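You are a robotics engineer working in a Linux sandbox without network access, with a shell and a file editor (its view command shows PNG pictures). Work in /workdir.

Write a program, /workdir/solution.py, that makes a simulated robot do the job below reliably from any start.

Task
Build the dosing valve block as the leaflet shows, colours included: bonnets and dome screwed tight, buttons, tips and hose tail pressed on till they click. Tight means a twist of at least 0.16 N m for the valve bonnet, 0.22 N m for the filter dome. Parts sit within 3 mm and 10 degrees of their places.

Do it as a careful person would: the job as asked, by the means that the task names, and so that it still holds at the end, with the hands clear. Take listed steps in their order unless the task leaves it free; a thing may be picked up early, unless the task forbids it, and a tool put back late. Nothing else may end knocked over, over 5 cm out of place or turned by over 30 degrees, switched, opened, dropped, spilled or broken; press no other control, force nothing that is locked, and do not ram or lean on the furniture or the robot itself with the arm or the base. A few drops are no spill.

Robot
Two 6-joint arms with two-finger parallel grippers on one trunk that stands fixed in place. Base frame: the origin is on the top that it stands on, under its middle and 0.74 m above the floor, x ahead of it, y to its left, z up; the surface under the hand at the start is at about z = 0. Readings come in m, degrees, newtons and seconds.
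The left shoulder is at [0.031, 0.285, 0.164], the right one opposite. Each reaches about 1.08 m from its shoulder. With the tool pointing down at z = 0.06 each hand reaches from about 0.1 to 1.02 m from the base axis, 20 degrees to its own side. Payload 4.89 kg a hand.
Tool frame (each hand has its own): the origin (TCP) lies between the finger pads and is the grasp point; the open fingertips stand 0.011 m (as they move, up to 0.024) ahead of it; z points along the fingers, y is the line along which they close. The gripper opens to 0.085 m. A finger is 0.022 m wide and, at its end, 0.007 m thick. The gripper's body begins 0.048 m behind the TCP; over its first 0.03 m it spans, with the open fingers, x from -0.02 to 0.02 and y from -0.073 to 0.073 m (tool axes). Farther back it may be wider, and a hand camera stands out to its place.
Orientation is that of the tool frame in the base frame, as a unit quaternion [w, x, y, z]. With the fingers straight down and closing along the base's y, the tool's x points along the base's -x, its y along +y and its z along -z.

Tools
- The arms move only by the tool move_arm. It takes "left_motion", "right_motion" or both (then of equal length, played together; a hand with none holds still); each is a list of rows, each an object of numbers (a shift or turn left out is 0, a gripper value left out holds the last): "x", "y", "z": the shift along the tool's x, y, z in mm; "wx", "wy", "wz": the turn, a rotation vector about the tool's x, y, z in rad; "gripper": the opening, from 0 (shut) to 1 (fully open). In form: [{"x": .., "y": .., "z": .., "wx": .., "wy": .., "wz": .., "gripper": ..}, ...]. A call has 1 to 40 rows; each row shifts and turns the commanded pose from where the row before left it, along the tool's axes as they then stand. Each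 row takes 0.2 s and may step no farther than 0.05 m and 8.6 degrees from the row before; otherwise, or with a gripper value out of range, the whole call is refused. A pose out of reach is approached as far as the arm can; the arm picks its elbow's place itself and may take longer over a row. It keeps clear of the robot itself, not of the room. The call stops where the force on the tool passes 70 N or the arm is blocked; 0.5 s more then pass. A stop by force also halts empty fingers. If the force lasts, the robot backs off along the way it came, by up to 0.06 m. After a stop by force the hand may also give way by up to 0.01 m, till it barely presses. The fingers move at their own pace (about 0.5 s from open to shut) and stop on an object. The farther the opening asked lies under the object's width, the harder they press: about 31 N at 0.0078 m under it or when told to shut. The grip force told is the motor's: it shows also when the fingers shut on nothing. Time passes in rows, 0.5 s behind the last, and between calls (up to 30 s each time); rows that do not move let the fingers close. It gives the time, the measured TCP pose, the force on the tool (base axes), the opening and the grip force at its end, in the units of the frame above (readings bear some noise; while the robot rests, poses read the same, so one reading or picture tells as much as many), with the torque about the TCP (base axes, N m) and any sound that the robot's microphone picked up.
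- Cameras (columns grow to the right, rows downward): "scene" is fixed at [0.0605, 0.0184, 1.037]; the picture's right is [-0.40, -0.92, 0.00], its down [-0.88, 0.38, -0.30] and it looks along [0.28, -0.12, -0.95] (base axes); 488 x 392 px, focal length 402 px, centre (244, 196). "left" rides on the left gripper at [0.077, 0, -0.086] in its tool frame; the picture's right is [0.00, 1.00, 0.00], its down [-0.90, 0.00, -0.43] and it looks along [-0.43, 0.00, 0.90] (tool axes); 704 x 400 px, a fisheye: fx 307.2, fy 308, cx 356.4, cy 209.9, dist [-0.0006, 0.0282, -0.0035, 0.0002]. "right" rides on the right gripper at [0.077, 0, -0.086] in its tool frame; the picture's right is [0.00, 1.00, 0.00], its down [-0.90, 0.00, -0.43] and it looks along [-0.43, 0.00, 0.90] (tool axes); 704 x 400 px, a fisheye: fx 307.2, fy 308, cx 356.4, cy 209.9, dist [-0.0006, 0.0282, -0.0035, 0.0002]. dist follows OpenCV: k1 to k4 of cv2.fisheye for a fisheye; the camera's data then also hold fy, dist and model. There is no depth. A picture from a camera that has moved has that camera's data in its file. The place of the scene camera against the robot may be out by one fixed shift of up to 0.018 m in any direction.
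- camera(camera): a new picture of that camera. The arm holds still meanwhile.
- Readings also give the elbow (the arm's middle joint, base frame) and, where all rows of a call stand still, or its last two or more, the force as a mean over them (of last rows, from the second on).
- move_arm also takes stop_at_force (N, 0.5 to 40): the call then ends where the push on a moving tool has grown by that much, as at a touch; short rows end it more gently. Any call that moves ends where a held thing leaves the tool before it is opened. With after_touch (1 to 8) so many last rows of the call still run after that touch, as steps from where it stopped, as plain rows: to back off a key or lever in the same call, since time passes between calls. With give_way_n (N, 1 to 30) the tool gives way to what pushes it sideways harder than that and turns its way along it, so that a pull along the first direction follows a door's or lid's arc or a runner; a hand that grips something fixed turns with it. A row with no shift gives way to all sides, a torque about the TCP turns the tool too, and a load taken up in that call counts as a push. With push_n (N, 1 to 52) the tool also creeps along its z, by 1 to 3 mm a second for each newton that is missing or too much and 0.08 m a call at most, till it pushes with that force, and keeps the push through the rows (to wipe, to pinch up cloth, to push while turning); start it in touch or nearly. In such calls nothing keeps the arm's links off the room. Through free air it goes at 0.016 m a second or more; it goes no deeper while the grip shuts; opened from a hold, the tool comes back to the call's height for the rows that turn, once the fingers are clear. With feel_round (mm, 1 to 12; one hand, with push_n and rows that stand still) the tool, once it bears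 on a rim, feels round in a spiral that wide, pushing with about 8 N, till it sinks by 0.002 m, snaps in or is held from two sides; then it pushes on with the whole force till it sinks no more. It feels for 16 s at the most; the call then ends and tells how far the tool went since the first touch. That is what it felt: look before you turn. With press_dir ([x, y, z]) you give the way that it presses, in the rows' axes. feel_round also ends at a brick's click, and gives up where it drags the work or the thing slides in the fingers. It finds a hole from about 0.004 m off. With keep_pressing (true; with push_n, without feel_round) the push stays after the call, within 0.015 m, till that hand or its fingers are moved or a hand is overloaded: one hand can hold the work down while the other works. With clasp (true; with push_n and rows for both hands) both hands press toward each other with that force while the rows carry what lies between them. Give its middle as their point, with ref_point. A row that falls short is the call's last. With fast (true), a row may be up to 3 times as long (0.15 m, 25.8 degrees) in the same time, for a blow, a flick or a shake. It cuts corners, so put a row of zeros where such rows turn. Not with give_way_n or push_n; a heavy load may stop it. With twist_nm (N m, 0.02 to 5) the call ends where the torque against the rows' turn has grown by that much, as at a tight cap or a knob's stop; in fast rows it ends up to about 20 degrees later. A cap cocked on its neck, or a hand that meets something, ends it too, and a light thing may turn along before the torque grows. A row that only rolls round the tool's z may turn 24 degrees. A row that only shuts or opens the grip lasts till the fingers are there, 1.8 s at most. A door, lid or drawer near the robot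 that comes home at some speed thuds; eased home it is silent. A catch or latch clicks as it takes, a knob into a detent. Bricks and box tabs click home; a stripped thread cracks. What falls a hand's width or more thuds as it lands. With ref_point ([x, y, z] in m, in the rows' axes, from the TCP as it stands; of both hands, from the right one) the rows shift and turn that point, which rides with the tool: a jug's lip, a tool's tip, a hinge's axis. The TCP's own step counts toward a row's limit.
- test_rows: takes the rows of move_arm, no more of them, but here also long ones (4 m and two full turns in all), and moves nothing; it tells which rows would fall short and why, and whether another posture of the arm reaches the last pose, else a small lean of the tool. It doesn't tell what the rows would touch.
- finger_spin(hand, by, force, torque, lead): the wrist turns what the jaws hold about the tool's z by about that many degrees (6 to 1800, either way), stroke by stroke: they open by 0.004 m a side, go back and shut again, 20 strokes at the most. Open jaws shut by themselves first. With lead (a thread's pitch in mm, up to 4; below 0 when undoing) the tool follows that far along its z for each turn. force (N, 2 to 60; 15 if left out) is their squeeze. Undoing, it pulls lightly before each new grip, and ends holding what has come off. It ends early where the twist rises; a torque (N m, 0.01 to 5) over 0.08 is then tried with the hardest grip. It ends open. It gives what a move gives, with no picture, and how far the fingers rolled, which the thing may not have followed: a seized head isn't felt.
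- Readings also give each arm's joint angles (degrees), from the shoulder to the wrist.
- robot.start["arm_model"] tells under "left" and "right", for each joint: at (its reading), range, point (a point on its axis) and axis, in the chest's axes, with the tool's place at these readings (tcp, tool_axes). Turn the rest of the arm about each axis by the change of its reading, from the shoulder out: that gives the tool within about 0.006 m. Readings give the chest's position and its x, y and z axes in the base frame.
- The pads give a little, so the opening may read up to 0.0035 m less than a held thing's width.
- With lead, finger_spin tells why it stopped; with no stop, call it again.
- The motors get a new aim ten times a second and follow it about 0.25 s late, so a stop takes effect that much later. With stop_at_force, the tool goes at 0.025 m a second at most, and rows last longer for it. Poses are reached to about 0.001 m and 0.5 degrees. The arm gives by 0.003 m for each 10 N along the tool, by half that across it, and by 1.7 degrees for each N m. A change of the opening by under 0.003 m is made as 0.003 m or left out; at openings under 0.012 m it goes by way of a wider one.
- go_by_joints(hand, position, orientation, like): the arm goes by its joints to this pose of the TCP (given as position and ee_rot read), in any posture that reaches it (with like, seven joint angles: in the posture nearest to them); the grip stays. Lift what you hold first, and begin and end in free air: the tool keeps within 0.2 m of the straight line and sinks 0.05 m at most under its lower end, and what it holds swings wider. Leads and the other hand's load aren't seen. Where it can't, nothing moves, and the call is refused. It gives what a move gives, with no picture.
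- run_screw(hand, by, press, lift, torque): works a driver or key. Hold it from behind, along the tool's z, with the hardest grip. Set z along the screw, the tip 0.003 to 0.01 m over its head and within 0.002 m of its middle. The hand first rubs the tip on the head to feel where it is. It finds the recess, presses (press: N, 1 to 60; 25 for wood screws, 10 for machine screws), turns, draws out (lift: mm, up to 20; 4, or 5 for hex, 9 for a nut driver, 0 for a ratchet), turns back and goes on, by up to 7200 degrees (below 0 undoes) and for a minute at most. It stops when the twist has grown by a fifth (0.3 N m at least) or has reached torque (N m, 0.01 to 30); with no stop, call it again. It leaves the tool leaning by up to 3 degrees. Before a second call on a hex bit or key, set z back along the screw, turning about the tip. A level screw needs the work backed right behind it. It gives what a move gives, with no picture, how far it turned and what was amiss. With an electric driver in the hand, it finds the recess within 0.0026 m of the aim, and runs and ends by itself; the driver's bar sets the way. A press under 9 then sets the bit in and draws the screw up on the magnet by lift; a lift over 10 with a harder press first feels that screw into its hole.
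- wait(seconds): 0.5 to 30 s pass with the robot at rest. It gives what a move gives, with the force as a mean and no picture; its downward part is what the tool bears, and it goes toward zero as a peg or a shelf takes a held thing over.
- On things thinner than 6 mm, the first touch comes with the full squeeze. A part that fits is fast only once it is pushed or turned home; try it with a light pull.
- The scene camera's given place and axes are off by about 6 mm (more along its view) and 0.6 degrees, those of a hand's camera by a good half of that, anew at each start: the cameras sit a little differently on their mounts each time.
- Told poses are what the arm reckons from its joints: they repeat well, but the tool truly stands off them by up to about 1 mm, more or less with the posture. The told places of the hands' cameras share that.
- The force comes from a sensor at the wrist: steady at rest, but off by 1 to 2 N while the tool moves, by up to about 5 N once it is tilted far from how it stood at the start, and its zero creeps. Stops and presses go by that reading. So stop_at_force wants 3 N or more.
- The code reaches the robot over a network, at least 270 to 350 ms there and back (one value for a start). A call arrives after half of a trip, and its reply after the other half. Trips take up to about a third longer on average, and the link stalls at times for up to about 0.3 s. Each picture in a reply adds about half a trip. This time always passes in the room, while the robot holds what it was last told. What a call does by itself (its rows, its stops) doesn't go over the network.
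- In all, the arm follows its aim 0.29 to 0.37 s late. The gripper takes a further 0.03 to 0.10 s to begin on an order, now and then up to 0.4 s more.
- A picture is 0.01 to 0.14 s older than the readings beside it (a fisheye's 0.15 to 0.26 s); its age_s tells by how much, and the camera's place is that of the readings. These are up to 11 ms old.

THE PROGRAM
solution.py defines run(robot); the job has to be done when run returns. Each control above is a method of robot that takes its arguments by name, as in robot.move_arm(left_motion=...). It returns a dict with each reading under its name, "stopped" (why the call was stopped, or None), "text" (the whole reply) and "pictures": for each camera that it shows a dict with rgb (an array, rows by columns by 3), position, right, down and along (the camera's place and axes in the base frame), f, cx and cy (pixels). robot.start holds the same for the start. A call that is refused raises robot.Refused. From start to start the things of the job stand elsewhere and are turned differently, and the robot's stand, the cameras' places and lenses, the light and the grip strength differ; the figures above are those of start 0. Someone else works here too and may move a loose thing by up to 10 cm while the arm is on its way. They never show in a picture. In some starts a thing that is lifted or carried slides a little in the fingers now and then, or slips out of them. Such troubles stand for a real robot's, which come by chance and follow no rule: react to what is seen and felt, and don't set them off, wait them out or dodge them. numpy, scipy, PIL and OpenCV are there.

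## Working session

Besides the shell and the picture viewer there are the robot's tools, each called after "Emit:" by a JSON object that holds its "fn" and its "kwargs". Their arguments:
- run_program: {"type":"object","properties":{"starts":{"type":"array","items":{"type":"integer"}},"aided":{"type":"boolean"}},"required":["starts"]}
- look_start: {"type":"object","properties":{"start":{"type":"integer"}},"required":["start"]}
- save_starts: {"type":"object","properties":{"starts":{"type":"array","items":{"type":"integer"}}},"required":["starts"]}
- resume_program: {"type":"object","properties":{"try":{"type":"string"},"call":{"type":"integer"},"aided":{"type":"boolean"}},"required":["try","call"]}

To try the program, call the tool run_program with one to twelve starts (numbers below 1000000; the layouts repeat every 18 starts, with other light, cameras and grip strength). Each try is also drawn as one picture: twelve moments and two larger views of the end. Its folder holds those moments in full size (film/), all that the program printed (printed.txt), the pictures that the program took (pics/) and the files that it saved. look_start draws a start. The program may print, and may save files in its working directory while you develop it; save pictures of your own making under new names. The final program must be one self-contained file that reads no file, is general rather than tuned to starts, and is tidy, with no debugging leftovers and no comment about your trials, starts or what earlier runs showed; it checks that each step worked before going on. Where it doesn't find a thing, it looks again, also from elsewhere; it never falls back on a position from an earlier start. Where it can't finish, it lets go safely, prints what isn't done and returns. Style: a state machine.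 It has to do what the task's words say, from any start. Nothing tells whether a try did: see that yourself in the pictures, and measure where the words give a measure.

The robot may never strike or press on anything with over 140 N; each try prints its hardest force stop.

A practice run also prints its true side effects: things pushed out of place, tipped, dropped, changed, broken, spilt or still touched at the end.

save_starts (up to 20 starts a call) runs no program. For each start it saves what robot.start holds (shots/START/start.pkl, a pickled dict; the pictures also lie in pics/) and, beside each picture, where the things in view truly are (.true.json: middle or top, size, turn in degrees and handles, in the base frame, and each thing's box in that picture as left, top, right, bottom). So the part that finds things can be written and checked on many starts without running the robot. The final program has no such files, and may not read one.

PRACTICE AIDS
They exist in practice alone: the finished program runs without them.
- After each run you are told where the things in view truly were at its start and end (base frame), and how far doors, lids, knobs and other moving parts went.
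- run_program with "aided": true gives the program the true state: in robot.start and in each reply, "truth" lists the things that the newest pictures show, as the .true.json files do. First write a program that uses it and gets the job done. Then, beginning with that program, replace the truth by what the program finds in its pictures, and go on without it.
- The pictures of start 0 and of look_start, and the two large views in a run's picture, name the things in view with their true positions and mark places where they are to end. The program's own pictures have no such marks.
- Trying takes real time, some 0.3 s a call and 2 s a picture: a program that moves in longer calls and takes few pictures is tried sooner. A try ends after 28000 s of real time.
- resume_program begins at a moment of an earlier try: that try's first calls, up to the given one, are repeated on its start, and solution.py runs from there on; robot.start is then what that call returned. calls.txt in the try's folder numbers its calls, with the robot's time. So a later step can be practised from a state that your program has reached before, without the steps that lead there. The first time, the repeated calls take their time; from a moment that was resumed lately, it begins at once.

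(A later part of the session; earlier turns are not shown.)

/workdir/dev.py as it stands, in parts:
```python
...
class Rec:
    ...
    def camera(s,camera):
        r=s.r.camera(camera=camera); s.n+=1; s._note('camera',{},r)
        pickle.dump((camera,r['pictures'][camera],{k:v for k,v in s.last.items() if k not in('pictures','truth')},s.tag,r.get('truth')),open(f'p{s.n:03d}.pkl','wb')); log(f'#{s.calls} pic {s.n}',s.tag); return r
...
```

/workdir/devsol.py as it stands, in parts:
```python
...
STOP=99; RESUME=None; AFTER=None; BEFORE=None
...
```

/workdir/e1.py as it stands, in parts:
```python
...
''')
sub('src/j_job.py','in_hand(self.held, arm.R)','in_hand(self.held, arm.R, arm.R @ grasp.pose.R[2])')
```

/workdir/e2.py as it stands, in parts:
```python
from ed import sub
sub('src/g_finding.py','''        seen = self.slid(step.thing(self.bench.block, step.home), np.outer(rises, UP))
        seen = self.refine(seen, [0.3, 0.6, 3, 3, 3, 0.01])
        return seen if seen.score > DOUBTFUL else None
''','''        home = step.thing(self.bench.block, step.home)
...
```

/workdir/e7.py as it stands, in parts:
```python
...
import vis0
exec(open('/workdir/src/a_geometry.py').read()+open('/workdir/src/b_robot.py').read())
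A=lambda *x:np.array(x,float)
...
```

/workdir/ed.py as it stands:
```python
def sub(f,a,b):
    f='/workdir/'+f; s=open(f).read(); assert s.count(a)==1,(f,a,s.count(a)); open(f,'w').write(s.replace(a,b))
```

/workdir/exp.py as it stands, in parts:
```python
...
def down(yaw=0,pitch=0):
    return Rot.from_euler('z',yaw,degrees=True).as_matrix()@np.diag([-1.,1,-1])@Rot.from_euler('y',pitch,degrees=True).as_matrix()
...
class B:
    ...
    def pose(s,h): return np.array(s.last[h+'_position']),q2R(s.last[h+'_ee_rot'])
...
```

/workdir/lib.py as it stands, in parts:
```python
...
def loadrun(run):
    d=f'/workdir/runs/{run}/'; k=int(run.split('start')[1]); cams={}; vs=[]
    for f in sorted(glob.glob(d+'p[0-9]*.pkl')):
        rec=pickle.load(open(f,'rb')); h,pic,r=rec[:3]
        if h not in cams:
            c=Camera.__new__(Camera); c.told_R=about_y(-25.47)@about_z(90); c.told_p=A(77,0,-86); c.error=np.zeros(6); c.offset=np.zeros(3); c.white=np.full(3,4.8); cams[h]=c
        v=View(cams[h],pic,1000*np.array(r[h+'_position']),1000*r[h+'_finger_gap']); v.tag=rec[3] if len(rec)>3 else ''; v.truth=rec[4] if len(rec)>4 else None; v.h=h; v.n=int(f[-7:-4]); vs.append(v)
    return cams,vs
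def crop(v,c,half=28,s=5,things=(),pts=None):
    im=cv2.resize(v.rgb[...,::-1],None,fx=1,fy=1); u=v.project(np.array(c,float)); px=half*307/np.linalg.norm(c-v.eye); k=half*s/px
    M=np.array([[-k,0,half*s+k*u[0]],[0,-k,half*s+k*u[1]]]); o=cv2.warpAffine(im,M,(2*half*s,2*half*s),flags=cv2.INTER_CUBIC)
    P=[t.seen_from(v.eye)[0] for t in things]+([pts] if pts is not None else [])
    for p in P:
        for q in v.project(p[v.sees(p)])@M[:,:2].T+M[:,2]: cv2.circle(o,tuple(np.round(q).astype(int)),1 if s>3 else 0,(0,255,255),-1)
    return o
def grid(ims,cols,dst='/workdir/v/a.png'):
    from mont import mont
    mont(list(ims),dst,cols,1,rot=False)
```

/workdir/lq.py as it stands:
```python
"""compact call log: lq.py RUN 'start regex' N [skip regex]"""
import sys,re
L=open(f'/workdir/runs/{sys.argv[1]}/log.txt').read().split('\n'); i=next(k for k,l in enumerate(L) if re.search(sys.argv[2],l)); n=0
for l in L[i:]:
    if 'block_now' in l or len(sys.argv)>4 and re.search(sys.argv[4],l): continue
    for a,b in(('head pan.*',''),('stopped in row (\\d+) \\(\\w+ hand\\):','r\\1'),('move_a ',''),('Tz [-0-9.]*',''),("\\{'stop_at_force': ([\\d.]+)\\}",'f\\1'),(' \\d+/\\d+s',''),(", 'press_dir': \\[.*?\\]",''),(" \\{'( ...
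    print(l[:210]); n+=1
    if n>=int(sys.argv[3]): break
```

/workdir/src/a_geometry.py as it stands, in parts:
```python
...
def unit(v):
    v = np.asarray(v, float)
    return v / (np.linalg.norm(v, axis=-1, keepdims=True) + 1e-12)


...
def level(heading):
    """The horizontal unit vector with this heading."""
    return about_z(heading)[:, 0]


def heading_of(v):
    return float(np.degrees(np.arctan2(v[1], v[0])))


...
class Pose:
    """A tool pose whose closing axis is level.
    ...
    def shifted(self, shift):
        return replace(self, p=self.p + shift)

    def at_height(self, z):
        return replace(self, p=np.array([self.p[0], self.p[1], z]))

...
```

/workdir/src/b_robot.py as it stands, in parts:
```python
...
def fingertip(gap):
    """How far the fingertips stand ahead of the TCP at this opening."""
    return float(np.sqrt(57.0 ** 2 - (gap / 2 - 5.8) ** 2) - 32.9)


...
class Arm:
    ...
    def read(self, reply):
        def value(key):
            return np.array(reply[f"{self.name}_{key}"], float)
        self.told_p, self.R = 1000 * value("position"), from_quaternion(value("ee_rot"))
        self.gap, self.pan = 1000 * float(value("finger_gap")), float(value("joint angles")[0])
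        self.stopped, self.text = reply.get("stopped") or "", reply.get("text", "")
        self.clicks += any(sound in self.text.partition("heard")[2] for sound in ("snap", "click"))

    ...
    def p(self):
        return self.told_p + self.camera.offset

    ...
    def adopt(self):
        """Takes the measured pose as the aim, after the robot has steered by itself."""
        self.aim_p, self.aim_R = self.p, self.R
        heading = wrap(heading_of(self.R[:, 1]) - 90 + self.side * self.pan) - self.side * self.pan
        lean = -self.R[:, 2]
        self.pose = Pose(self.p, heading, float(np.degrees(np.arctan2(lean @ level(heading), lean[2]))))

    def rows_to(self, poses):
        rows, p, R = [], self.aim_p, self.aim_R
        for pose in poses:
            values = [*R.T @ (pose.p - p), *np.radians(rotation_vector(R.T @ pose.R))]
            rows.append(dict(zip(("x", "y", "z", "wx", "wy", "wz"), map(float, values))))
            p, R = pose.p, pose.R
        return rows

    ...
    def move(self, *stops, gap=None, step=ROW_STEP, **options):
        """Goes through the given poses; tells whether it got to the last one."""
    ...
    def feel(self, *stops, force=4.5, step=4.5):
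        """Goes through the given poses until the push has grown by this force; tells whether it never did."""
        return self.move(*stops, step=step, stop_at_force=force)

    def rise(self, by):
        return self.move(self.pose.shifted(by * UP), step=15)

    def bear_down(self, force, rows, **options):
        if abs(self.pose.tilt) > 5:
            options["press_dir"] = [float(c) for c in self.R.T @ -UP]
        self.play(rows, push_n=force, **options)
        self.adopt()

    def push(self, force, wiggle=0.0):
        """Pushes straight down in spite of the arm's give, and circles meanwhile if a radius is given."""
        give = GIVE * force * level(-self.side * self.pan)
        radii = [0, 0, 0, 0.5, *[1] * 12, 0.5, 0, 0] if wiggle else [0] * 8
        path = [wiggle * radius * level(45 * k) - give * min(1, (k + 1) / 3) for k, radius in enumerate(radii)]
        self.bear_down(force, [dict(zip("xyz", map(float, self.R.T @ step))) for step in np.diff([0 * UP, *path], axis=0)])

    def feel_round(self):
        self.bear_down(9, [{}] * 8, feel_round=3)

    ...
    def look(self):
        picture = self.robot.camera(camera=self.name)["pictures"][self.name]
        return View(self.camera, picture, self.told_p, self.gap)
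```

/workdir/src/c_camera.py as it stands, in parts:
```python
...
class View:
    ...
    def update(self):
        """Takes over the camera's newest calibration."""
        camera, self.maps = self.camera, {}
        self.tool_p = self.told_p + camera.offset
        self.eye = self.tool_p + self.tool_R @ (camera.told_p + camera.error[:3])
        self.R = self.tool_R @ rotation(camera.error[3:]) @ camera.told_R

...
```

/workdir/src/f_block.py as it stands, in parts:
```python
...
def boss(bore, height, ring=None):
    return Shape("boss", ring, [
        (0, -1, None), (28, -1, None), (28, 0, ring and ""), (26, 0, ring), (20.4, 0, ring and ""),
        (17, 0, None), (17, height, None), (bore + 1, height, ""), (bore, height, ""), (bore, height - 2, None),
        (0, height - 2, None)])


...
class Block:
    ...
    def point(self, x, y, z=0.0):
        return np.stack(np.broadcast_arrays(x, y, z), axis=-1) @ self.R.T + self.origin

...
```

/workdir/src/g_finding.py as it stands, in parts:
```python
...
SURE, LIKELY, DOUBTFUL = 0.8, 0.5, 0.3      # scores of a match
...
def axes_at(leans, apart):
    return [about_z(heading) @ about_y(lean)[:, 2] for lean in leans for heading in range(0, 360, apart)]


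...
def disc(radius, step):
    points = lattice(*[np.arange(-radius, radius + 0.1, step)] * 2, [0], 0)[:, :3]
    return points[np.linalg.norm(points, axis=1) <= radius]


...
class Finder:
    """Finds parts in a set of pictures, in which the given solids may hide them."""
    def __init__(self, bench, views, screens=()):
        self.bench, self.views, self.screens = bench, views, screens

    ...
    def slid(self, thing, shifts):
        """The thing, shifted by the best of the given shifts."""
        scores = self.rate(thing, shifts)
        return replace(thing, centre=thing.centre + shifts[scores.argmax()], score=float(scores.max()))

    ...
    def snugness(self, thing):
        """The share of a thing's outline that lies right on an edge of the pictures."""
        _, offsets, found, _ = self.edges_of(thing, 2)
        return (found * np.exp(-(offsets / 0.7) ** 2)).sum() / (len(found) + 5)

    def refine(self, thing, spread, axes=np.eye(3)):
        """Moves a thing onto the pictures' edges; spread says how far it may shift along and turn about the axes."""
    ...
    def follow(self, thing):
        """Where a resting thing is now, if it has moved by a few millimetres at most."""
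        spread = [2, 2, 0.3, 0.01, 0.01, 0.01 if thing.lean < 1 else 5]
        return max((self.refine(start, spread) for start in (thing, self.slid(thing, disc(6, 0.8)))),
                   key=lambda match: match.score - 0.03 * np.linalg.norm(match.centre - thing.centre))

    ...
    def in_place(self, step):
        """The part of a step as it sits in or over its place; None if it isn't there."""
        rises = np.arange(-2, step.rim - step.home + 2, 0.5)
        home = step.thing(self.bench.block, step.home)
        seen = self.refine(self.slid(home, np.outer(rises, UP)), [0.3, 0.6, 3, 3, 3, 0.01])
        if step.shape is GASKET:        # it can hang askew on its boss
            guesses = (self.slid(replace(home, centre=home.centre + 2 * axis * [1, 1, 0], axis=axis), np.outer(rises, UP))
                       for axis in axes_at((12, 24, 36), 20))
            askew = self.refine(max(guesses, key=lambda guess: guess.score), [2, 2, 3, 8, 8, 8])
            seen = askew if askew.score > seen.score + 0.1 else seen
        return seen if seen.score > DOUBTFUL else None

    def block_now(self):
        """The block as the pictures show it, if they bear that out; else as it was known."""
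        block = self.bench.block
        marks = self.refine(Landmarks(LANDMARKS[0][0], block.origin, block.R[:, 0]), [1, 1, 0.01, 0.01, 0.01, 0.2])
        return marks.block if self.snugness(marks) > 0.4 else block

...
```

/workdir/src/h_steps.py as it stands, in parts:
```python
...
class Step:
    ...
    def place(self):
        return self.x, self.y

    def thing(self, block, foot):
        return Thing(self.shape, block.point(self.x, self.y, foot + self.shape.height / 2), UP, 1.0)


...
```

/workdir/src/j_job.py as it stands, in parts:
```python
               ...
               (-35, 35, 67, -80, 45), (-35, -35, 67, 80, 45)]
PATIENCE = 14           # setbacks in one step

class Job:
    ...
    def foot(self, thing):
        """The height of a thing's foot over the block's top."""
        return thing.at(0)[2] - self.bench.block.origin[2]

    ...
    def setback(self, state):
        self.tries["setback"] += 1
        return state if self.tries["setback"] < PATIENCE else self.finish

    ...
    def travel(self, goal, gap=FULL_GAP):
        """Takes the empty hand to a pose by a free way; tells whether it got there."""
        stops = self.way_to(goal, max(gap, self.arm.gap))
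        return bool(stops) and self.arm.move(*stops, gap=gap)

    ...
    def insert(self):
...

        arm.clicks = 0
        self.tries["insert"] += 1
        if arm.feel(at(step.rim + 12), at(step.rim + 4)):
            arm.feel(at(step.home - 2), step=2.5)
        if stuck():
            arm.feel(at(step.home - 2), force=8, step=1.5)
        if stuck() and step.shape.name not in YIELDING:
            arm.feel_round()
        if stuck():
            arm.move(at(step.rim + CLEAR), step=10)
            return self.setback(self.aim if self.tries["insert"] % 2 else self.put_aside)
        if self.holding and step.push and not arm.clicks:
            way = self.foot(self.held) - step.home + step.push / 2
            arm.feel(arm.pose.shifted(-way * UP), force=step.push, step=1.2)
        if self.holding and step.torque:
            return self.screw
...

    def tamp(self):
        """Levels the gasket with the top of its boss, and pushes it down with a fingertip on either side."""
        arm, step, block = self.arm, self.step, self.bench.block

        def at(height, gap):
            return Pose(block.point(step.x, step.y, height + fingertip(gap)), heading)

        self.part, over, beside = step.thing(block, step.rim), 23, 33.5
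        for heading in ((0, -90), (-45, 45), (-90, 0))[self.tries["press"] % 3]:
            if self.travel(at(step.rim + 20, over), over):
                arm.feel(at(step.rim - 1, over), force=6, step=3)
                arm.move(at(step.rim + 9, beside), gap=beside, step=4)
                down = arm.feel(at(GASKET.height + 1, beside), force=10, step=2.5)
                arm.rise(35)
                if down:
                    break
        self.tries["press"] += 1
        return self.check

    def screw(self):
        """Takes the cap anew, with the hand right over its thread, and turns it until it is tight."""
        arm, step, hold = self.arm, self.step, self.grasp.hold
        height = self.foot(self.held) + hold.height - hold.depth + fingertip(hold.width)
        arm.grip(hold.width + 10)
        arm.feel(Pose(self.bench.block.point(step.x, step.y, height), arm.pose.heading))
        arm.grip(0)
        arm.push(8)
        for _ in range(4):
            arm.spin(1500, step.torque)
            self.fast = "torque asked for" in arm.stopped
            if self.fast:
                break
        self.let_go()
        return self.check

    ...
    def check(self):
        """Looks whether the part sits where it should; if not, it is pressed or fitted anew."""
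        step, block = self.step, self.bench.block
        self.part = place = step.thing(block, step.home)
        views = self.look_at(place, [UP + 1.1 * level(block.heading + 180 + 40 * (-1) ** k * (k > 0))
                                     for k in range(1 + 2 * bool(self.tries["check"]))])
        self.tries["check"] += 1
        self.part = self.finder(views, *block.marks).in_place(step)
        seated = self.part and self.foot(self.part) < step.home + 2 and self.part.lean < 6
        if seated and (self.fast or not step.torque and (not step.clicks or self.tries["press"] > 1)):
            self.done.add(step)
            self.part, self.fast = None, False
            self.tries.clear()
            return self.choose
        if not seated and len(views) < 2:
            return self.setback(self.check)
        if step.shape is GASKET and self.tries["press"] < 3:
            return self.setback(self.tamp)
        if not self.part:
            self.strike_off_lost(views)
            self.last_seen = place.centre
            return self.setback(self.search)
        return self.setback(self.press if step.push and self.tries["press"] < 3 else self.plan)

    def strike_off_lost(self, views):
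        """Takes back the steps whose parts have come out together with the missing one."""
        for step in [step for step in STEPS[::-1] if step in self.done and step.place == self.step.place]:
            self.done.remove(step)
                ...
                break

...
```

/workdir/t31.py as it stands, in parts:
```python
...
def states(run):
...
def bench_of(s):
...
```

View /workdir/v/a.png

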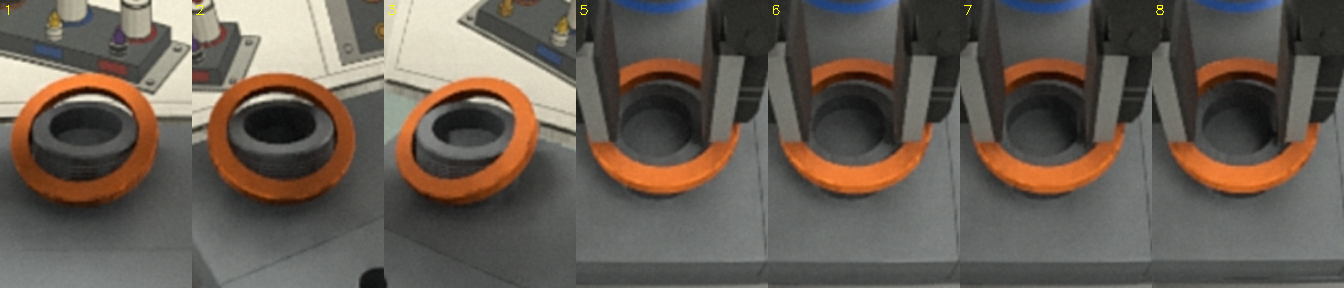

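```bash
cd /workdir && cat > e3.py <<'E'
from ed import sub
sub('src/g_finding.py','''        home = step.thing(self.bench.block, step.home)
        seen = self.refine(self.slid(home, np.outer(rises, UP)), [0.3, 0.6, 3, 3, 3, 0.01])
        if step.shape is GASKET:        # it can hang askew on its boss
            guesses = (self.slid(replace(home, centre=home.centre + 2 * axis * [1, 1, 0], axis=axis), np.outer(rises, UP))
                       for axis in axes_at((12, 24, 36), 20))
            askew = self.refine(max(guesses, key=lambda guess: guess.score), [2, 2, 3, 8, 8, 8])
            seen = askew if askew.score > seen.score + 0.1 else seen
''','''        seen = self.slid(step.thing(self.bench.block, step.home), np.outer(rises, UP))
        seen = self.refine(seen, [0.3, 0.6, 3, 3, 3, 0.01])
''')
sub('src/b_robot.py','''    def feel_round(self):
        self.bear_down(9, [{}] * 8, feel_round=3)''','''    def feel_round(self, radius):
        self.bear_down(9, [{}] * 8, feel_round=radius)''')
sub('src/j_job.py','arm.feel_round()','arm.feel_round(3)')
s=open('src/j_job.py').read()
a=s.index('    def tamp(self):'); b=s.index('    def screw(self):')
s=s[:a]+'''    def tamp(self):
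        """Rubs a gasket that has caught on its boss round until it drops, and pushes it down beside the boss."""
        arm, step, block = self.arm, self.step, self.bench.block
        over, beside = 23, 33.5     # openings that bring the fingertips over the boss's rim, and past it
        heading = (-90, 0, -45, 45)[self.tries["tamp"] % 4]

        def at(height, gap):
            return Pose(block.point(step.x, step.y, height + fingertip(gap)), heading)

        def caught():
            return arm.p[2] > at(step.rim + 2.5, over).p[2]

        self.part = step.thing(block, step.rim)
        self.tries["tamp"] += 1
        if self.travel(at(step.rim + 20, over), over):
            arm.feel(at(step.rim - 1, over), step=2.5)
            if caught():
                arm.feel_round(5)
            if not caught():
                arm.move(at(step.rim + 6, beside), gap=beside, step=4)
                arm.feel(at(GASKET.height + 1, beside), force=10, step=2.5)
            arm.rise(35)
        return self.check

'''+s[b:]
s=s.replace('if step.shape is GASKET and self.tries["press"] < 3:','if step.shape is GASKET and self.tries["tamp"] < 6:')
open('src/j_job.py','w').write(s)
E
python3 e3.py; grep -n "==" runs/015_start50/log.txt | sed -n 8,22p | cut -c1-80; grep -E '^#(7[0-9]|8[0-9]|9[0-9]|1[01][0-9]) ' runs/015_start50/log.txt | grep -E 'TOUCH|pic' | cut -c1-100
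cat > cfg.py <<'E'
RESUME=('015_start50',51,0); STOP=1
def gt(R):
    r=R.camera(camera='right'); return [(np.round(1000*np.array(t['centre'])).tolist(),t.get('tilt'),np.round(1000*np.array(t['foot_top_z'])).tolist()) for t in r['truth'] if 'gasket' in t['name']]
def BEFORE(job,R):
    arm=job.arm; arm.read(R.start); arm.adopt(); log(gt(R))
    job.loose=[t for t in job.loose if t.shape is not GASKET]
    return job.tamp
def AFTER(job,R): log(gt(R))
E
```

```text
89:== insert gasket (left) 
94:== tamp gasket (left) {'insert': 1}
105:== check gasket (left) {'insert': 1, 'press': 1}
109:== check gasket (left) {'insert': 1, 'press': 1, 'check': 1, 'setback': 1}
117:== tamp gasket (left) {'insert': 1, 'press': 1, 'check': 2, 'setback': 2}
123:== check gasket (left) {'insert': 1, 'press': 2, 'check': 2, 'setback': 2}
131:== tamp gasket (left) {'insert': 1, 'press': 2, 'check': 3, 'setback': 3}
137:== check gasket (left) {'insert': 1, 'press': 3, 'check': 3, 'setback': 3}
145:== plan gasket (left) {'insert': 1, 'press': 3, 'check': 4, 'setback': 4}
147:== shove gasket (left) {'insert': 1, 'press': 3, 'check': 4, 'setback': 5}
148:== inspect gasket (left) {'insert': 1, 'press': 3, 'check': 4, 'setback': 5}
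154:== plan gasket (left) {'insert': 1, 'press': 3, 'check': 4, 'setback': 5}
156:== shove gasket (left) {'insert': 1, 'press': 3, 'check': 4, 'setback': 6}
157:== inspect gasket (left) {'insert': 1, 'press': 3, 'check': 4, 'setback': 6}
165:== plan gasket (left) {'insert': 1, 'press': 3, 'check': 4, 'setback': 6}
#70 308/146s move_a r [425.2  -3.2  87.9] F [-1.2  7.2  5.5] Tz -0.17 g 33.2/11 {'stop_at_force': 10
#74 329/155s move_a r [425.5  -6.1  89.7] F [0.5 0.1 1.6] Tz 0.01 g 23.6/0 {'stop_at_force': 6} stop
#80 pic 25 0 check
#83 pic 26 0 check
#86 pic 27 0 check
#89 pic 28 0 check
#92 397/183s move_a r [425.8  -5.4  93.7] F [ 1.  -0.2  0.1] Tz 0.01 g 23.2/0 {'stop_at_force': 6} s
#98 pic 29 0 check
#101 pic 30 0 check
#104 pic 31 0 check
#107 446/208s move_a r [426.5  -4.9  92.5] F [ 0.9  0.5 -0.1] Tz 0.01 g 23.2/0 {'stop_at_force': 6} 
#113 pic 32 0 check
#116 pic 33 0 check
#119 pic 34 0 check
```

Emit:
{"fn": "resume_program", "kwargs": {"try": "018_start50", "call": 99, "aided": true}}

```text
start 50: the program ran to its end; ended at 229 s after 19 calls; force stops 0; side effects: none; picture: runs/022_start50/film.png
truly, at the start (base frame, m): valve seat middle [0.305, 0.115, 0.016], turned -90.0 degrees; blue valve stem middle [0.529, 0.151, 0.036], turned 79.0 degrees; valve spring middle [0.368, 0.126, 0.019], turned -114.0 degrees; white nozzle middle [0.537, 0.193, 0.018], turned -99.0 degrees; valve seat middle [0.25, -0.103, 0.016], turned 55.0 degrees; red valve stem middle [0.465, -0.305, 0.045], turned -90.0 degrees; valve spring middle [0.465, -0.375, 0.019], turned -90.0 degrees; black nozzle middle [0.385, -0.305, 0.027], turned -90.0 degrees; inlet filter middle [0.152, -0.201, 0.021], turned 78.0 degrees; bowl gasket middle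 [0.255, -0.165, 0.019], turned -90.0 degrees; valve bonnet middle [0.428, 0.106, 0.028], turned -37.0 degrees; blue valve button middle [0.275, 0.205, 0.017], turned -90.0 degrees; yellow metering tip middle [0.255, 0.045, 0.026], turned -90.0 degrees; valve bonnet middle [0.365, -0.395, 0.035], turned -90.0 degrees; red valve button middle [0.275, -0.395, 0.017], turned -90.0 degrees; purple metering tip middle [0.183, -0.267, 0.007], turned -65.0 degrees
truly, at the end (base frame, m): valve seat middle [0.305, 0.115, 0.016], turned -90.0 degrees; blue valve stem middle [0.529, 0.151, 0.036], turned 79.0 degrees; valve spring middle [0.368, 0.126, 0.019], turned -114.0 degrees; white nozzle middle [0.537, 0.193, 0.018], turned -99.0 degrees; valve seat middle [0.25, -0.103, 0.016], turned 55.0 degrees; inlet filter middle [0.152, -0.201, 0.021], turned 78.0 degrees; bowl gasket middle [0.417, -0.009, 0.059], turned -27.0 degrees; valve bonnet middle [0.428, 0.105, 0.028], turned -37.0 degrees; blue valve button middle [0.275, 0.205, 0.017], turned -90.0 degrees; yellow metering tip middle [0.255, 0.045, 0.026], turned -90.0 degrees; red valve button middle [0.275, -0.395, 0.017], turned -90.0 degrees; purple metering tip middle [0.183, -0.267, 0.007], turned -65.0 degrees; filter dome middle [0.435, 0.255, 0.037], turned -90.0 degrees; hose tail middle [0.255, -0.035, 0.032], turned -90.0 degrees; valve block middle [0.405, -0.095, 0.035], turned -90.0 degrees; dosing kit board middle [0.35, -0.095, 0.011], turned -90.0 degrees
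done 1 t227 cpu1 0:check
```

```bash
cd /workdir && python3 lq.py 022_start50 resumed 60 pic | cut -c1-220
```

```text
resumed ('015_start50', 51, 0) choose
[([423.0, -5.0, 58.0], 26, [46.0, 70.0])]
== tamp gasket (left) 
#54 r [425.4 -4.6 103.5] F [0.6 0.5 -0.5] g 23.2/0 
#55 r [425. -5.2 93.2] F [0.4 -0.3 0.7] g 23.2/0 f4.5 r8 TOUCH 
#56 r [425.3 -8.5 89.1] F [1.4 2.8 8.1] g 23.6/1 {'push_n': 9, 'feel_round': 5} the right tool went since the first touch: [-0.0005, -0.0035, -0.0006]
#57 r [425. -9.2 121.8] F [0.6 -0.7 -0.6] g 23.2/0 
== check gasket (left) {'tamp': 1}
#59 r [411.1 -4.9 88.9] F [0.1 -0.7 -0.8] g 85.3/0 
 in_place gasket (left) None 
== check gasket (left) {'tamp': 1, 'check': 1, 'setback': 1}
#62 r [410.9 -4.8 88.9] F [-0.4 0.3 -0.2] g 85.3/0 
#65 r [413.9 2.1 89.4] F [0.4 0.6 0. ] g 85.3/0 
#68 r [413.1 -12.2 89.3] F [0.4 -0.9 -0.7] g 85.3/0 
 in_place gasket (left) [0.1 -0.1 -0.5] lean 1.8 s0.38 snug 0.22 
[([417.0, -9.0, 59.0], 42, [37.0, 81.0])]
```

```bash
cd /workdir && export OMP_NUM_THREADS=1; cat > t54.py <<'E'
from t31 import *
def load(run,base):
    cams,vs=loadrun(run); S=states(base)
    for h,c in cams.items(): c.__dict__.update(S[2]['cams'][h])
    for v in vs: v.__init__(v.camera,pickle.load(open(f'/workdir/runs/{run}/p{v.n:03d}.pkl','rb'))[1],v.told_p,v.gap)
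    return {v.n:v for v in vs},bench_of(S[4])
CASES=[('021_start50','015_start50',[1,2,3]),('021_start50','015_start50',[11,12,13]),('022_start50','015_start50',[3,4,5]),('020_start50','015_start50',[8]),('015_start50','015_start50',[26,27,28]),('015_start50','015_start50',[29,30,31]),('015_start50','015_start50',[32,33,34]),('015_start36','015_start36',[26,27,28]),('015_start36','015_start36',[29,30,31]),('015_start41','015_start41',[25])]
if __name__=='__main__':
  ims=[]
  for run,base,ns in CASES:
    V,b=load(run,base); st=STEPS[0]
    for use in ([ns] if len(ns)==1 else [ns[:1],ns]):
        F=Finder(b,[V[n] for n in use],b.block.marks); t0=time.process_time()
        r=F.in_place(st)
        tr=[(np.round(1000*np.array(t['centre'])).tolist(),t.get('tilt')) for t in V[ns[0]].truth if 'gasket' in t['name']]
        print(run,use,tr,r and (r.centre.round(1),'l%.0f h%.0f s%.2f snug%.2f'%(r.lean,heading_of(r.axis),r.score,F.snugness(r))),'%.1fs'%(time.process_time()-t0))
    ims.append(crop(V[ns[0]],st.thing(b.block,12).centre,35,4,[r] if r else []))
  grid(ims,5)
E
cat > e4.py <<'E'
from ed import sub
sub('src/g_finding.py','''        seen = self.slid(step.thing(self.bench.block, step.home), np.outer(rises, UP))
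        seen = self.refine(seen, [0.3, 0.6, 3, 3, 3, 0.01])
        return seen if seen.score > DOUBTFUL else None
''','''        home = step.thing(self.bench.block, step.home)
        seen = self.refine(self.slid(home, np.outer(rises, UP)), [0.3, 0.6, 3, 3, 3, 0.01])
        if step.shape is GASKET:
            seen = max(seen, *self.askew(home, step.rim), key=lambda match: match.score + self.snugness(match))
        return seen if seen.score > DOUBTFUL else None

    def askew(self, ring, rim):
        """Matches of a ring that hangs on the rim of its boss, with its low side swung out."""
        out, rise = (a.ravel() for a in np.mgrid[0:14:1.5, rim - 9:rim + 2:1.5])
        guesses = [self.slid(replace(ring, axis=axis), np.outer(out, level(heading_of(axis))) + np.outer(rise, UP))
                   for axis in axes_at((10, 20, 30, 40), 15)]
        return [self.refine(guess, [2, 2, 2, 6, 6, 6]) for guess in sorted(guesses, key=lambda guess: -guess.score)[:4]]
''')
E
python3 e4.py; python3 t54.py
```

```text
021_start50 [1] [([423.0, -5.0, 58.0], 26)] (array([424.5,  -4.8,  55.9]), 'l19 h163 s1.04 snug0.41') 0.3s
021_start50 [1, 2, 3] [([423.0, -5.0, 58.0], 26)] (array([423.6,  -4.7,  58. ]), 'l24 h163 s1.21 snug0.49') 0.7s
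021_start50 [11] [([425.0, -5.0, 46.0], 0)] (array([425. ,  -5. ,  45.9]), 'l2 h9 s1.21 snug0.56') 0.2s
021_start50 [11, 12, 13] [([425.0, -5.0, 46.0], 0)] (array([425.1,  -5.1,  45.7]), 'l3 h-11 s1.22 snug0.57') 0.8s
022_start50 [3] [([417.0, -9.0, 59.0], 42)] (array([419. ,  -8.6,  57.8]), 'l41 h-153 s1.28 snug0.58') 0.3s
022_start50 [3, 4, 5] [([417.0, -9.0, 59.0], 42)] (array([418.1,  -8.5,  58.4]), 'l41 h-151 s1.29 snug0.62') 0.8s
020_start50 [8] [([436.0, -5.0, 59.0], 25)] (array([423.7,  -4.5,  62.2]), 'l39 h153 s0.46 snug0.37') 0.3s
015_start50 [26] [([422.0, -6.0, 58.0], 33)] (array([422.2,  -5.7,  57.5]), 'l25 h-176 s0.98 snug0.43') 0.3s
015_start50 [26, 27, 28] [([422.0, -6.0, 58.0], 33)] (array([422.5,  -5.6,  57.3]), 'l25 h-162 s1.02 snug0.41') 0.8s
015_start50 [29] [([422.0, -8.0, 59.0], 40)] (array([422.8,  -8.2,  58. ]), 'l41 h-134 s1.26 snug0.65') 0.3s
015_start50 [29, 30, 31] [([422.0, -8.0, 59.0], 40)] (array([422.1,  -8.2,  58.6]), 'l40 h-133 s1.27 snug0.60') 0.8s
015_start50 [32] [([419.0, -5.0, 59.0], 42)] (array([421.5,  -4.8,  54. ]), 'l10 h-176 s0.91 snug0.32') 0.3s
015_start50 [32, 33, 34] [([419.0, -5.0, 59.0], 42)] (array([419.5,  -5. ,  59.1]), 'l41 h179 s1.24 snug0.59') 0.8s
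015_start36 [26] [([421.0, -5.0, 58.0], 37)] (array([423.6,  -5.4,  54.4]), 'l22 h170 s0.88 snug0.37') 0.3s
015_start36 [26, 27, 28] [([421.0, -5.0, 58.0], 37)] (array([422.4,  -5.2,  55.2]), 'l22 h-179 s0.92 snug0.33') 0.8s
015_start36 [29] [([421.0, -3.0, 59.0], 41)] (array([422. ,  -3.4,  54.2]), 'l9 h153 s0.96 snug0.29') 0.3s
015_start36 [29, 30, 31] [([421.0, -3.0, 59.0], 41)] (array([421.9,  -3.6,  55.5]), 'l23 h151 s0.79 snug0.33') 0.7s
015_start41 [25] [([425.0, -5.0, 46.0], 0)] (array([425.4,  -4.8,  45.4]), 'l2 h-2 s1.14 snug0.64') 0.3s
```

View /workdir/v/a.png

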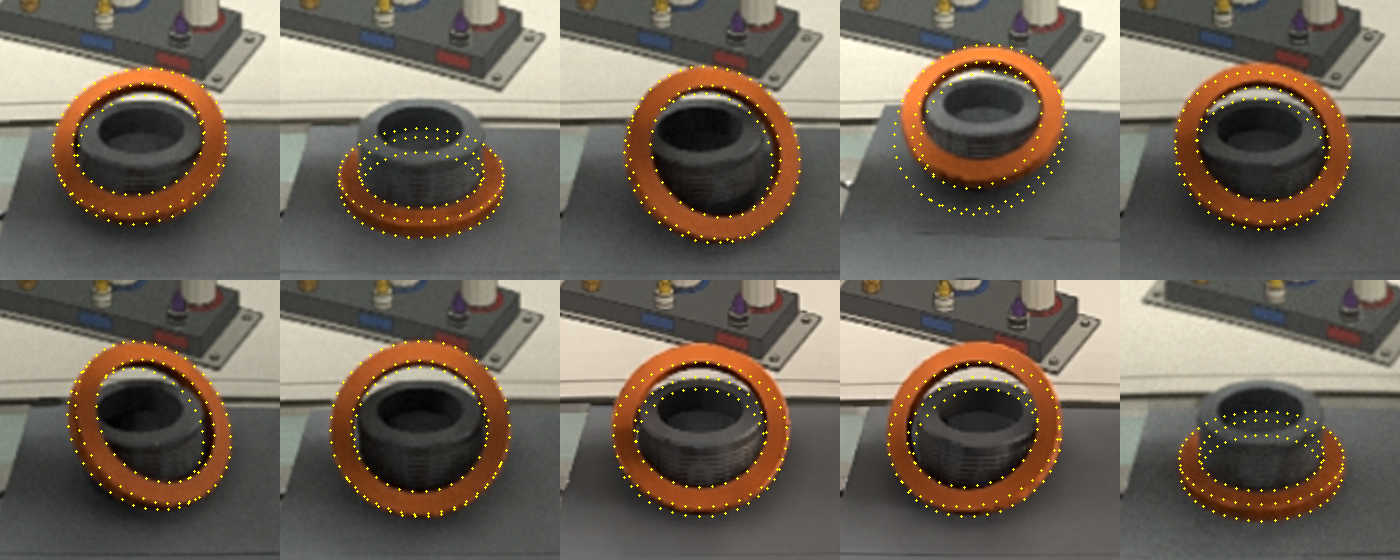

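```bash
cd /workdir && export OMP_NUM_THREADS=1; cat > t55.py <<'E'
from t54 import *
for run,ns in (('021_start50',[5,6,7,8,9]),('018_start50',[4,5,7,8,10,11,13,14,16,17,19,20])):
  V,b=load(run,'015_start50'); st=STEPS[0]; print(b.block)
  for n in ns:
    F=Finder(b,[V[n]]); p=st.thing(b.block,st.rim)
    r=F.follow(F.slid(p,disc(10,1)))
    print(n,[(np.round(1000*np.array(t['centre'])).tolist(),t.get('tilt')) for t in V[n].truth if 'gasket' in t['name']],r.centre.round(1),'s%.2f'%r.score,(V[n].tool_p).round(1), F.block_now().origin)
E
python3 t55.py
```

```text
Block(origin=array([425.01, -95.02,  42.82]), heading=np.float64(0.014714450763662786))
5 [([423.0, -5.0, 63.0], 0)] [423.3  -5.1  63.3] s1.30 [424.   -5.6  90. ] [425.06 -95.45  42.82]
6 [([423.0, -5.0, 63.0], 0)] [423.4  -5.   63.3] s1.31 [424.   -5.5  89.9] [425.07 -95.34  42.82]
7 [([423.0, -5.0, 63.0], 0)] [423.7  -4.7  63.3] s1.27 [424.7  -5.3  89.7] [425.13 -94.93  42.82]
8 [([424.0, -4.0, 63.0], 0)] [424.   -4.3  63.3] s1.20 [425.7  -4.7  89.8] [424.94 -94.93  42.82]
9 [([425.0, -5.0, 46.0], 0)] [426.3   0.9  63.3] s0.34 [427.1  -5.2  88.6] [424.88 -95.04  42.82]
Block(origin=array([425.01, -95.02,  42.82]), heading=np.float64(0.014714450763662786))
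4 [([425.0, -5.0, 64.0], 2)] [425.8  -5.2  63.3] s1.20 [425.1  11.6  85.2] [425.23 -94.92  42.82]
5 [([426.0, -6.0, 64.0], 2)] [426.3  -5.8  63.3] s1.20 [425.8  10.8  85.3] [425.23 -95.2   42.82]
7 [([424.0, -5.0, 64.0], 2)] [424.4  -5.4  63.3] s1.20 [423.8  11.4  85.2] [425.43 -95.02  42.82]
8 [([424.0, -5.0, 64.0], 2)] [424.1  -5.6  63.3] s1.20 [423.6  11.2  85.2] [425.33 -95.08  42.82]
10 [([426.0, -5.0, 64.0], 2)] [426.7  -4.6  63.3] s1.21 [426.   12.2  85.2] [425.19 -94.84  42.82]
11 [([428.0, -6.0, 64.0], 2)] [428.2  -6.2  63.3] s1.19 [427.6  10.4  85.2] [425.26 -94.93  42.82]
13 [([425.0, -6.0, 64.0], 2)] [425.8  -6.3  63.3] s1.21 [425.1  10.5  85.3] [425.21 -94.96  42.82]
14 [([425.0, -8.0, 64.0], 1)] [425.1  -7.6  63.3] s1.21 [424.8   9.   85.2] [425.23 -94.86  42.82]
16 [([425.0, -4.0, 64.0], 2)] [426.1  -3.7  63.3] s1.18 [425.4  13.2  85.3] [425.46 -94.89  42.82]
17 [([426.0, -4.0, 64.0], 2)] [426.1  -3.7  63.3] s1.18 [425.6  13.   85.4] [425.43 -95.01  42.82]
19 [([424.0, -5.0, 64.0], 2)] [424.7  -5.8  63.3] s1.20 [424.1  10.9  85.2] [425.35 -95.34  42.82]
20 [([424.0, -5.0, 64.0], 1)] [424.   -4.4  63.3] s1.19 [423.6  12.2  85.4] [425.33 -94.85  42.82]
```

```bash
cd /workdir && cat > e5.py <<'E'
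from ed import sub
sub('src/b_robot.py','''    def feel_round(self, radius):
        self.bear_down(9, [{}] * 8, feel_round=radius)''','''    def drag(self, shift):
        """Moves slowly sideways while pressing lightly."""
        rows = min(int(np.linalg.norm(shift) / 0.4) + 1, 34)
        self.bear_down(4, [{}] * 2 + [self.row(shift / rows)] * rows + [{}] * 3)

    def feel_round(self):
        self.bear_down(9, [{}] * 8, feel_round=3)''')
sub('src/b_robot.py','''[dict(zip("xyz", map(float, self.R.T @ step))) for step in np.diff([0 * UP, *path], axis=0)]''','''[self.row(shift) for shift in np.diff([0 * UP, *path], axis=0)]''')
sub('src/b_robot.py','''    def rows_to(self, poses):''','''    def row(self, shift):
        return dict(zip("xyz", map(float, self.R.T @ shift)))

    def rows_to(self, poses):''')
sub('src/j_job.py','arm.feel_round(3)','arm.feel_round()')
s=open('src/j_job.py').read()
a=s.index('    def tamp(self):'); b=s.index('    def screw(self):')
s=s[:a]+'''    def tamp(self):
        """Presses a gasket that has caught on its boss flat, drags it to the middle, and pushes it down."""
        arm, step, ring = self.arm, self.step, self.part
        flat = step.thing(self.bench.block, step.rim)
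        over, beside = 23, 33.5     # openings that bring the fingertips over the boss's rim, and past it
        heading = heading_of(ring.axis) % 180 - 90

        def at(point, height, gap):
            return Pose(point, heading).at_height(self.bench.block.origin[2] + height + fingertip(gap))

        self.tries["press"] += 1
        if not self.travel(at(ring.centre, step.rim + 20, over), over):
            return self.check
        arm.feel(at(ring.centre, step.rim + 14, over), at((ring.centre + flat.centre) / 2, step.rim - 1, over),
                 force=9, step=2)
        for _ in range(5):
            finder = Finder(self.bench, [arm.look()])
            ring = finder.follow(finder.slid(flat, disc(14, 1)))
            if ring.score < SURE or arm.p[2] < at(flat.centre, step.rim + 2.5, over).p[2]:
                break
            way = (flat.centre - ring.centre) * [1, 1, 0]
            arm.drag(way + unit(way))
        if arm.p[2] < at(flat.centre, step.rim + 2.5, over).p[2]:
            arm.move(arm.pose.shifted(4 * UP), at(flat.centre, step.rim + 6, beside), gap=beside, step=4)
            arm.feel(at(flat.centre, GASKET.height + 1, beside), force=10, step=2.5)
        arm.rise(35)
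        return self.check

'''+s[b:]
s=s.replace('''        if step.shape is GASKET and self.tries["tamp"] < 6:
            return self.setback(self.tamp)
        if not self.part:
            self.strike_off_lost(views)
            self.last_seen = place.centre
            return self.setback(self.search)
''','''        if not self.part:
            self.strike_off_lost(views)
            self.last_seen = place.centre
            return self.setback(self.search)
        if step.shape is GASKET:
            return self.setback(self.tamp)
''')
s=s.replace('''        if step.shape is GASKET:
            return self.tamp
''','')
open('src/j_job.py','w').write(s)
E
python3 e5.py; tail -2 runs/022_start50/calls.txt
cat > cfg.py <<'E'
RESUME=('015_start50',51,0); STOP=1
def gt(R):
    r=R.camera(camera='right'); return [(np.round(1000*np.array(t['centre'])).tolist(),t.get('tilt'),np.round(1000*np.array(t['foot_top_z'])).tolist()) for t in r['truth'] if 'gasket' in t['name']]
def BEFORE(job,R):
    arm=job.arm; arm.read(R.start); arm.adopt(); log(gt(R))
    job.loose=[t for t in job.loose if t.shape is not GASKET]
    return job.check
def AFTER(job,R): log(gt(R))
E
```

```text
117 227.6 s camera
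118 228.2 s camera
```

Emit:
{"fn": "resume_program", "kwargs": {"try": "022_start50", "call": 115, "aided": true}}

```text
start 50: the program ran to its end; ended at 642 s after 220 calls; force stops 0; side effects: none; picture: runs/023_start50/film.png
truly, at the start (base frame, m): valve seat middle [0.305, 0.115, 0.016], turned -90.0 degrees; blue valve stem middle [0.529, 0.151, 0.036], turned 79.0 degrees; valve spring middle [0.368, 0.126, 0.019], turned -114.0 degrees; white nozzle middle [0.537, 0.193, 0.018], turned -99.0 degrees; valve seat middle [0.25, -0.103, 0.016], turned 55.0 degrees; red valve stem middle [0.465, -0.305, 0.045], turned -90.0 degrees; valve spring middle [0.465, -0.375, 0.019], turned -90.0 degrees; black nozzle middle [0.385, -0.305, 0.027], turned -90.0 degrees; inlet filter middle [0.152, -0.201, 0.021], turned 78.0 degrees; bowl gasket middle [0.255, -0.165, 0.019], turned -90.0 degrees; valve bonnet middle [0.428, 0.106, 0.028], turned -37.0 degrees; blue valve button middle [0.275, 0.205, 0.017], turned -90.0 degrees; yellow metering tip middle [0.255, 0.045, 0.026], turned -90.0 degrees; valve bonnet middle [0.365, -0.395, 0.035], turned -90.0 degrees; red valve button middle [0.275, -0.395, 0.017], turned -90.0 degrees; purple metering tip middle [0.183, -0.267, 0.007], turned -65.0 degrees
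truly, at the end (base frame, m): valve seat middle [0.305, 0.115, 0.016], turned -90.0 degrees; blue valve stem middle [0.529, 0.151, 0.036], turned 79.0 degrees; valve spring middle [0.368, 0.126, 0.019], turned -114.0 degrees; white nozzle middle [0.537, 0.193, 0.018], turned -99.0 degrees; valve seat middle [0.25, -0.103, 0.016], turned 55.0 degrees; red valve stem middle [0.465, -0.305, 0.045], turned -90.0 degrees; valve spring middle [0.465, -0.375, 0.019], turned -90.0 degrees; black nozzle middle [0.385, -0.305, 0.027], turned -90.0 degrees; inlet filter middle [0.152, -0.201, 0.021], turned 78.0 degrees; bowl gasket middle [0.407, -0.013, 0.057], turned -30.0 degrees; valve bonnet middle [0.428, 0.105, 0.028], turned -36.0 degrees; blue valve button middle [0.275, 0.205, 0.017], turned -90.0 degrees; yellow metering tip middle [0.255, 0.045, 0.026], turned -90.0 degrees; valve bonnet middle [0.365, -0.395, 0.035], turned -90.0 degrees; red valve button middle [0.275, -0.395, 0.017], turned -90.0 degrees; purple metering tip middle [0.183, -0.267, 0.007], turned -65.0 degrees
Not done: gasket (left), seat (middle), seat (right), filter (left), blue stem (middle), red stem (right), spring (middle), spring (right), dome (left), bonnet (middle), bonnet (right), blue button (middle), red button (right), white nozzle (middle), black nozzle (right), hose tail (left), yellow tip (middle), purple tip (right)
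done 0 t642 cpu15 0:check 0:check 0:check 0:check 0:check 0:check 0:check 0:check 0:check 0:check 0:check 0:check 0:check 0:check
```

```bash
cd /workdir && python3 lq.py 023_start50 resumed 70 pic | cut -c1-180
```

```text
resumed ('015_start50', 51, 0) choose
[([417.0, -9.0, 59.0], 42, [37.0, 81.0])]
== check gasket (left) 
#54 r [410.9 -5.4 88.8] F [-0.3 0.3 -0.5] g 85.3/0 
 in_place gasket (left) [-6.5 -3.7 12.8] lean 40.6 s1.29 snug 0.61 
== check gasket (left)
#57 r [410.9 -5.4 88.8] F [0. -0.1 -0.2] g 85.3/0 
#60 r [413.1 2.7 88.3] F [0.8 0.1 -0.1] g 85.3/0 
#63 r [412.8 -12. 88.9] F [1.4 -0.4 -1.2] g 85.3/0 
 in_place gasket (left) [-6.9 -3.4 13. ] lean 40.8 s1.28 snug 0.57 
== tamp gasket (left)
#66 r [417.7 -9.1 104.6] F [0.7 0. -0.5] g 22.9/0 
#67 r [421.2 -6.7 89.8] F [-0.4 1.2 2.2] g 22.9/0 f9 r14 TOUCH 
 follow orange gasket [416.3 -9.7 63.3] l0.0 h-88 s1.26 d[-0.7 -0.7 -0. ] snug 0.53 
#69 r [430.6 -1.7 84.9] F [-1.9 -0.8 3.4] g 23.2/1 {'push_n': 4} 
 follow orange gasket [414.8 -10.9 63.3] l0.0 h-167 s0.23 d[-0.2 0.2 0. ] snug 0.26 
#71 r [425.1 -5.4 88.6] F [1. 0.6 -0.6] g 33.2/0 
#72 r [425.7 -4.9 75. ] F [0.9 -1. 7.5] g 33.5/1 f10 
#73 r [424.3 -4.6 104. ] F [1.2 -0.1 -0.2] g 33.2/0 
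== check gasket (left)
#75 r [411.1 -5.2 88.7] F [0.1 -0.5 -0.6] g 85.3/0 
#78 r [413.3 1.1 88.7] F [0.1 0. -0.5] g 85.3/0 
#81 r [412.7 -11.7 89.2] F [0.5 0.2 -0.6] g 85.3/0 
 in_place gasket (left) [-9.1 -4.9 12.9] lean 39.2 s1.31 snug 0.58 
== tamp gasket (left)
#84 r [416. -9.8 104.2] F [0.7 -0.1 -0.6] g 23.2/0 
#85 r [419.6 -8.1 89.5] F [1.2 0.9 1.2] g 23.2/1 f9 r13 TOUCH 
 follow orange gasket [415.3 -12.3 63.3] l0.0 h32 s1.10 d[-0.7 -0.3 -0. ] snug 0.35 
#87 r [429.8 -2.3 84.7] F [-0.9 -0.3 4. ] g 23.6/1 {'push_n': 4} 
 follow orange gasket [413.3 -9.2 63.3] l0.0 h135 s0.17 d[0.3 -0.2 0. ] snug 0.25 
#89 r [425.1 -4.7 88.5] F [1. 0.6 -0.7] g 33.5/0 
#90 r [425.4 -5. 72.5] F [1. 0.5 0. ] g 33.5/0 f10 
#91 r [424.9 -4.8 107. ] F [1. 0.5 -0.2] g 33.5/0 
== check gasket (left)
#93 r [411.1 -5.4 89.2] F [0.9 0.4 -0.5] g 85.3/0 
#96 r [413. 2. 88.6] F [0.7 0.4 0. ] g 85.3/0 
#99 r [413.6 -12.3 89. ] F [-0.1 -0.5 -1.3] g 85.3/0 
 in_place gasket (left) [-11.7 -6.9 12.1] lean 37.2 s1.30 snug 0.59 
== tamp gasket (left)
#102 r [413.5 -11.3 104.5] F [0.3 0.6 -0.3] g 22.9/0 
#103 r [417.7 -8.9 89.4] F [0.2 -0.4 2.7] g 22.9/0 f9 r15 TOUCH 
 follow orange gasket [412.9 -13.5 63.3] l0.0 h9 s1.07 d[-1.1 -0.5 -0. ] snug 0.25 
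#105 r [431.6 -0.7 84.7] F [-1.4 -0.9 3.7] g 23.2/2 {'push_n': 4} 
 follow orange gasket [412.5 -11.6 63.3] l0.0 h-134 s0.62 d[-0.5 0.4 -0. ] snug 0.23 
#107 r [425.9 -4.8 88.7] F [1. 0. -0.5] g 33.2/0 
#108 r [424.6 -5.2 72.6] F [1.5 -0.4 -0.2] g 33.2/0 f10 
#109 r [424.7 -5.3 107. ] F [1. 0. -1.] g 33.2/0 
== check gasket (left)
#111 r [411.5 -5.2 88.6] F [0.4 0.7 0. ] g 85.3/0 
#114 r [413.3 2.4 88.9] F [0.9 -0.1 -0.6] g 85.3/0 
#117 r [413.4 -12. 89.4] F [0. -0.2 -0.8] g 85.3/0 
 in_place gasket (left) [-11.9 -6.8 12.3] lean 37.0 s1.29 snug 0.56 
== tamp gasket (left)
#120 r [413.4 -11.7 104. ] F [0. 0.4 0.1] g 23.2/0 
#121 r [417.7 -8.9 89.5] F [0.2 -0.4 2.5] g 23.2/0 f9 r14 TOUCH 
 follow orange gasket [412.9 -13.2 63.3] l0.0 h60 s1.07 d[-1.1 -0.1 -0. ] snug 0.26 
#123 r [430.8 -0.9 84.8] F [-1.5 -1.4 4. ] g 23.6/1 {'push_n': 4} 
 follow orange gasket [412.8 -11. 63.3] l0.0 h-78 s0.40 d[-0.2 1. -0. ] snug 0.23 
#125 r [426.3 -4.9 88.8] F [0.7 0.6 -0.2] g 33.5/0 
#126 r [425.1 -4.8 72.5] F [0.9 1. 0.1] g 33.5/0 f10 
#127 r [424.3 -5.1 107. ] F [0.7 0.5 -0.4] g 33.5/0 
== check gasket (left)
#129 r [410.9 -5.2 89.4] F [0.3 -0.3 -0.6] g 84.9/0 
#132 r [413.1 2. 88.8] F [0.1 -0.2 -0.8] g 84.9/0 
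#135 r [413.2 -12.4 89. ] F [-0.6 -0.7 -0.5] g 84.9/0 
 in_place gasket (left) [-12.6 -7.5 12.2] lean 37.1 s1.31 snug 0.57 
== tamp gasket (left)
#138 r [412.5 -12. 104.5] F [0.9 0.5 -0.1] g 22.3/0 
#139 r [416.9 -10. 89.5] F [0.8 0.3 1.6] g 22.9/0 f9 r14 TOUCH 
 follow orange gasket [413.3 -13.9 63.3] l0.0 h175 s1.02 d[-0.7 -0.9 0. ] snug 0.27 
```

```bash
cd /workdir && cat > e6.py <<'E'
s=open('src/j_job.py').read()
a=s.index('    def tamp(self):'); b=s.index('    def screw(self):')
s=s[:a]+'''    def over_gasket(self, aside, height, gap):
        """The pose with the fingertips at this height, closing along the gasket's slope, shifted to its high side."""
        uphill = heading_of(-self.part.axis)
        point = self.bench.block.point(self.step.x, self.step.y, height + fingertip(gap))
        return Pose(point + aside * level(uphill), uphill % 180 - 90)

    def unhook(self):
        """Frees a gasket that hangs on the rim of its boss: pulls its high side out, presses it flat and rubs it on."""
        arm, rim, at = self.arm, self.step.rim, self.over_gasket
        off = np.linalg.norm((self.part.centre - at(0, 0, 0).p)[:2])
        if self.travel(at(-off - 3, rim + 20, 0), 0):
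            arm.feel(at(-off - 3, rim + 1, 0), step=2.5)
            arm.feel(at(6, rim + 1, 0), force=3, step=0.8)
            arm.move(at(-3, rim + 1, 0), at(-3, rim + 14, 0), step=5)
            arm.move(at(-1, rim + 14, OVER_RIM), gap=OVER_RIM)
            arm.feel(at(0, rim - 1, OVER_RIM), force=9, step=2)
            arm.drag(at(5, 0, 0).p - at(0, 0, 0).p)
            arm.rise(35)
        return self.check

    def tamp(self):
        """Pushes the gasket down with a fingertip on either side of its boss."""
        if self.travel(self.over_gasket(0, self.step.rim + 20, PAST_RIM), PAST_RIM):
            self.arm.feel(self.over_gasket(0, GASKET.height + 1, PAST_RIM), force=10, step=2.5)
            self.arm.rise(35)
        return self.check

'''+s[b:]
s=s.replace('''            return self.setback(self.tamp)
''','''            high_side = self.foot(self.part) + GASKET.radius * np.sin(np.radians(self.part.lean))
            return self.setback(self.tamp if high_side < step.rim - 3 and self.part.lean < 18 else self.unhook)
''')
s=s.replace('''PATIENCE = 14 ''','''OVER_RIM, PAST_RIM = 23.0, 33.5     # openings that bring the fingertips over a boss's rim, and past it
PATIENCE = 14 ''')
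open('src/j_job.py','w').write(s)
E
python3 e6.py; cat >> cfg.py <<'E'
PATIENCE=5
for _n in ('drag','feel'):
    def _w(f):
        def g(s,*a,**k):
            r=f(s,*a,**k); log('      GT',gt(s.robot)); return r
        return g
    setattr(Arm,_n,_w(getattr(Arm,_n)))
E
```

```text
(no output)
```

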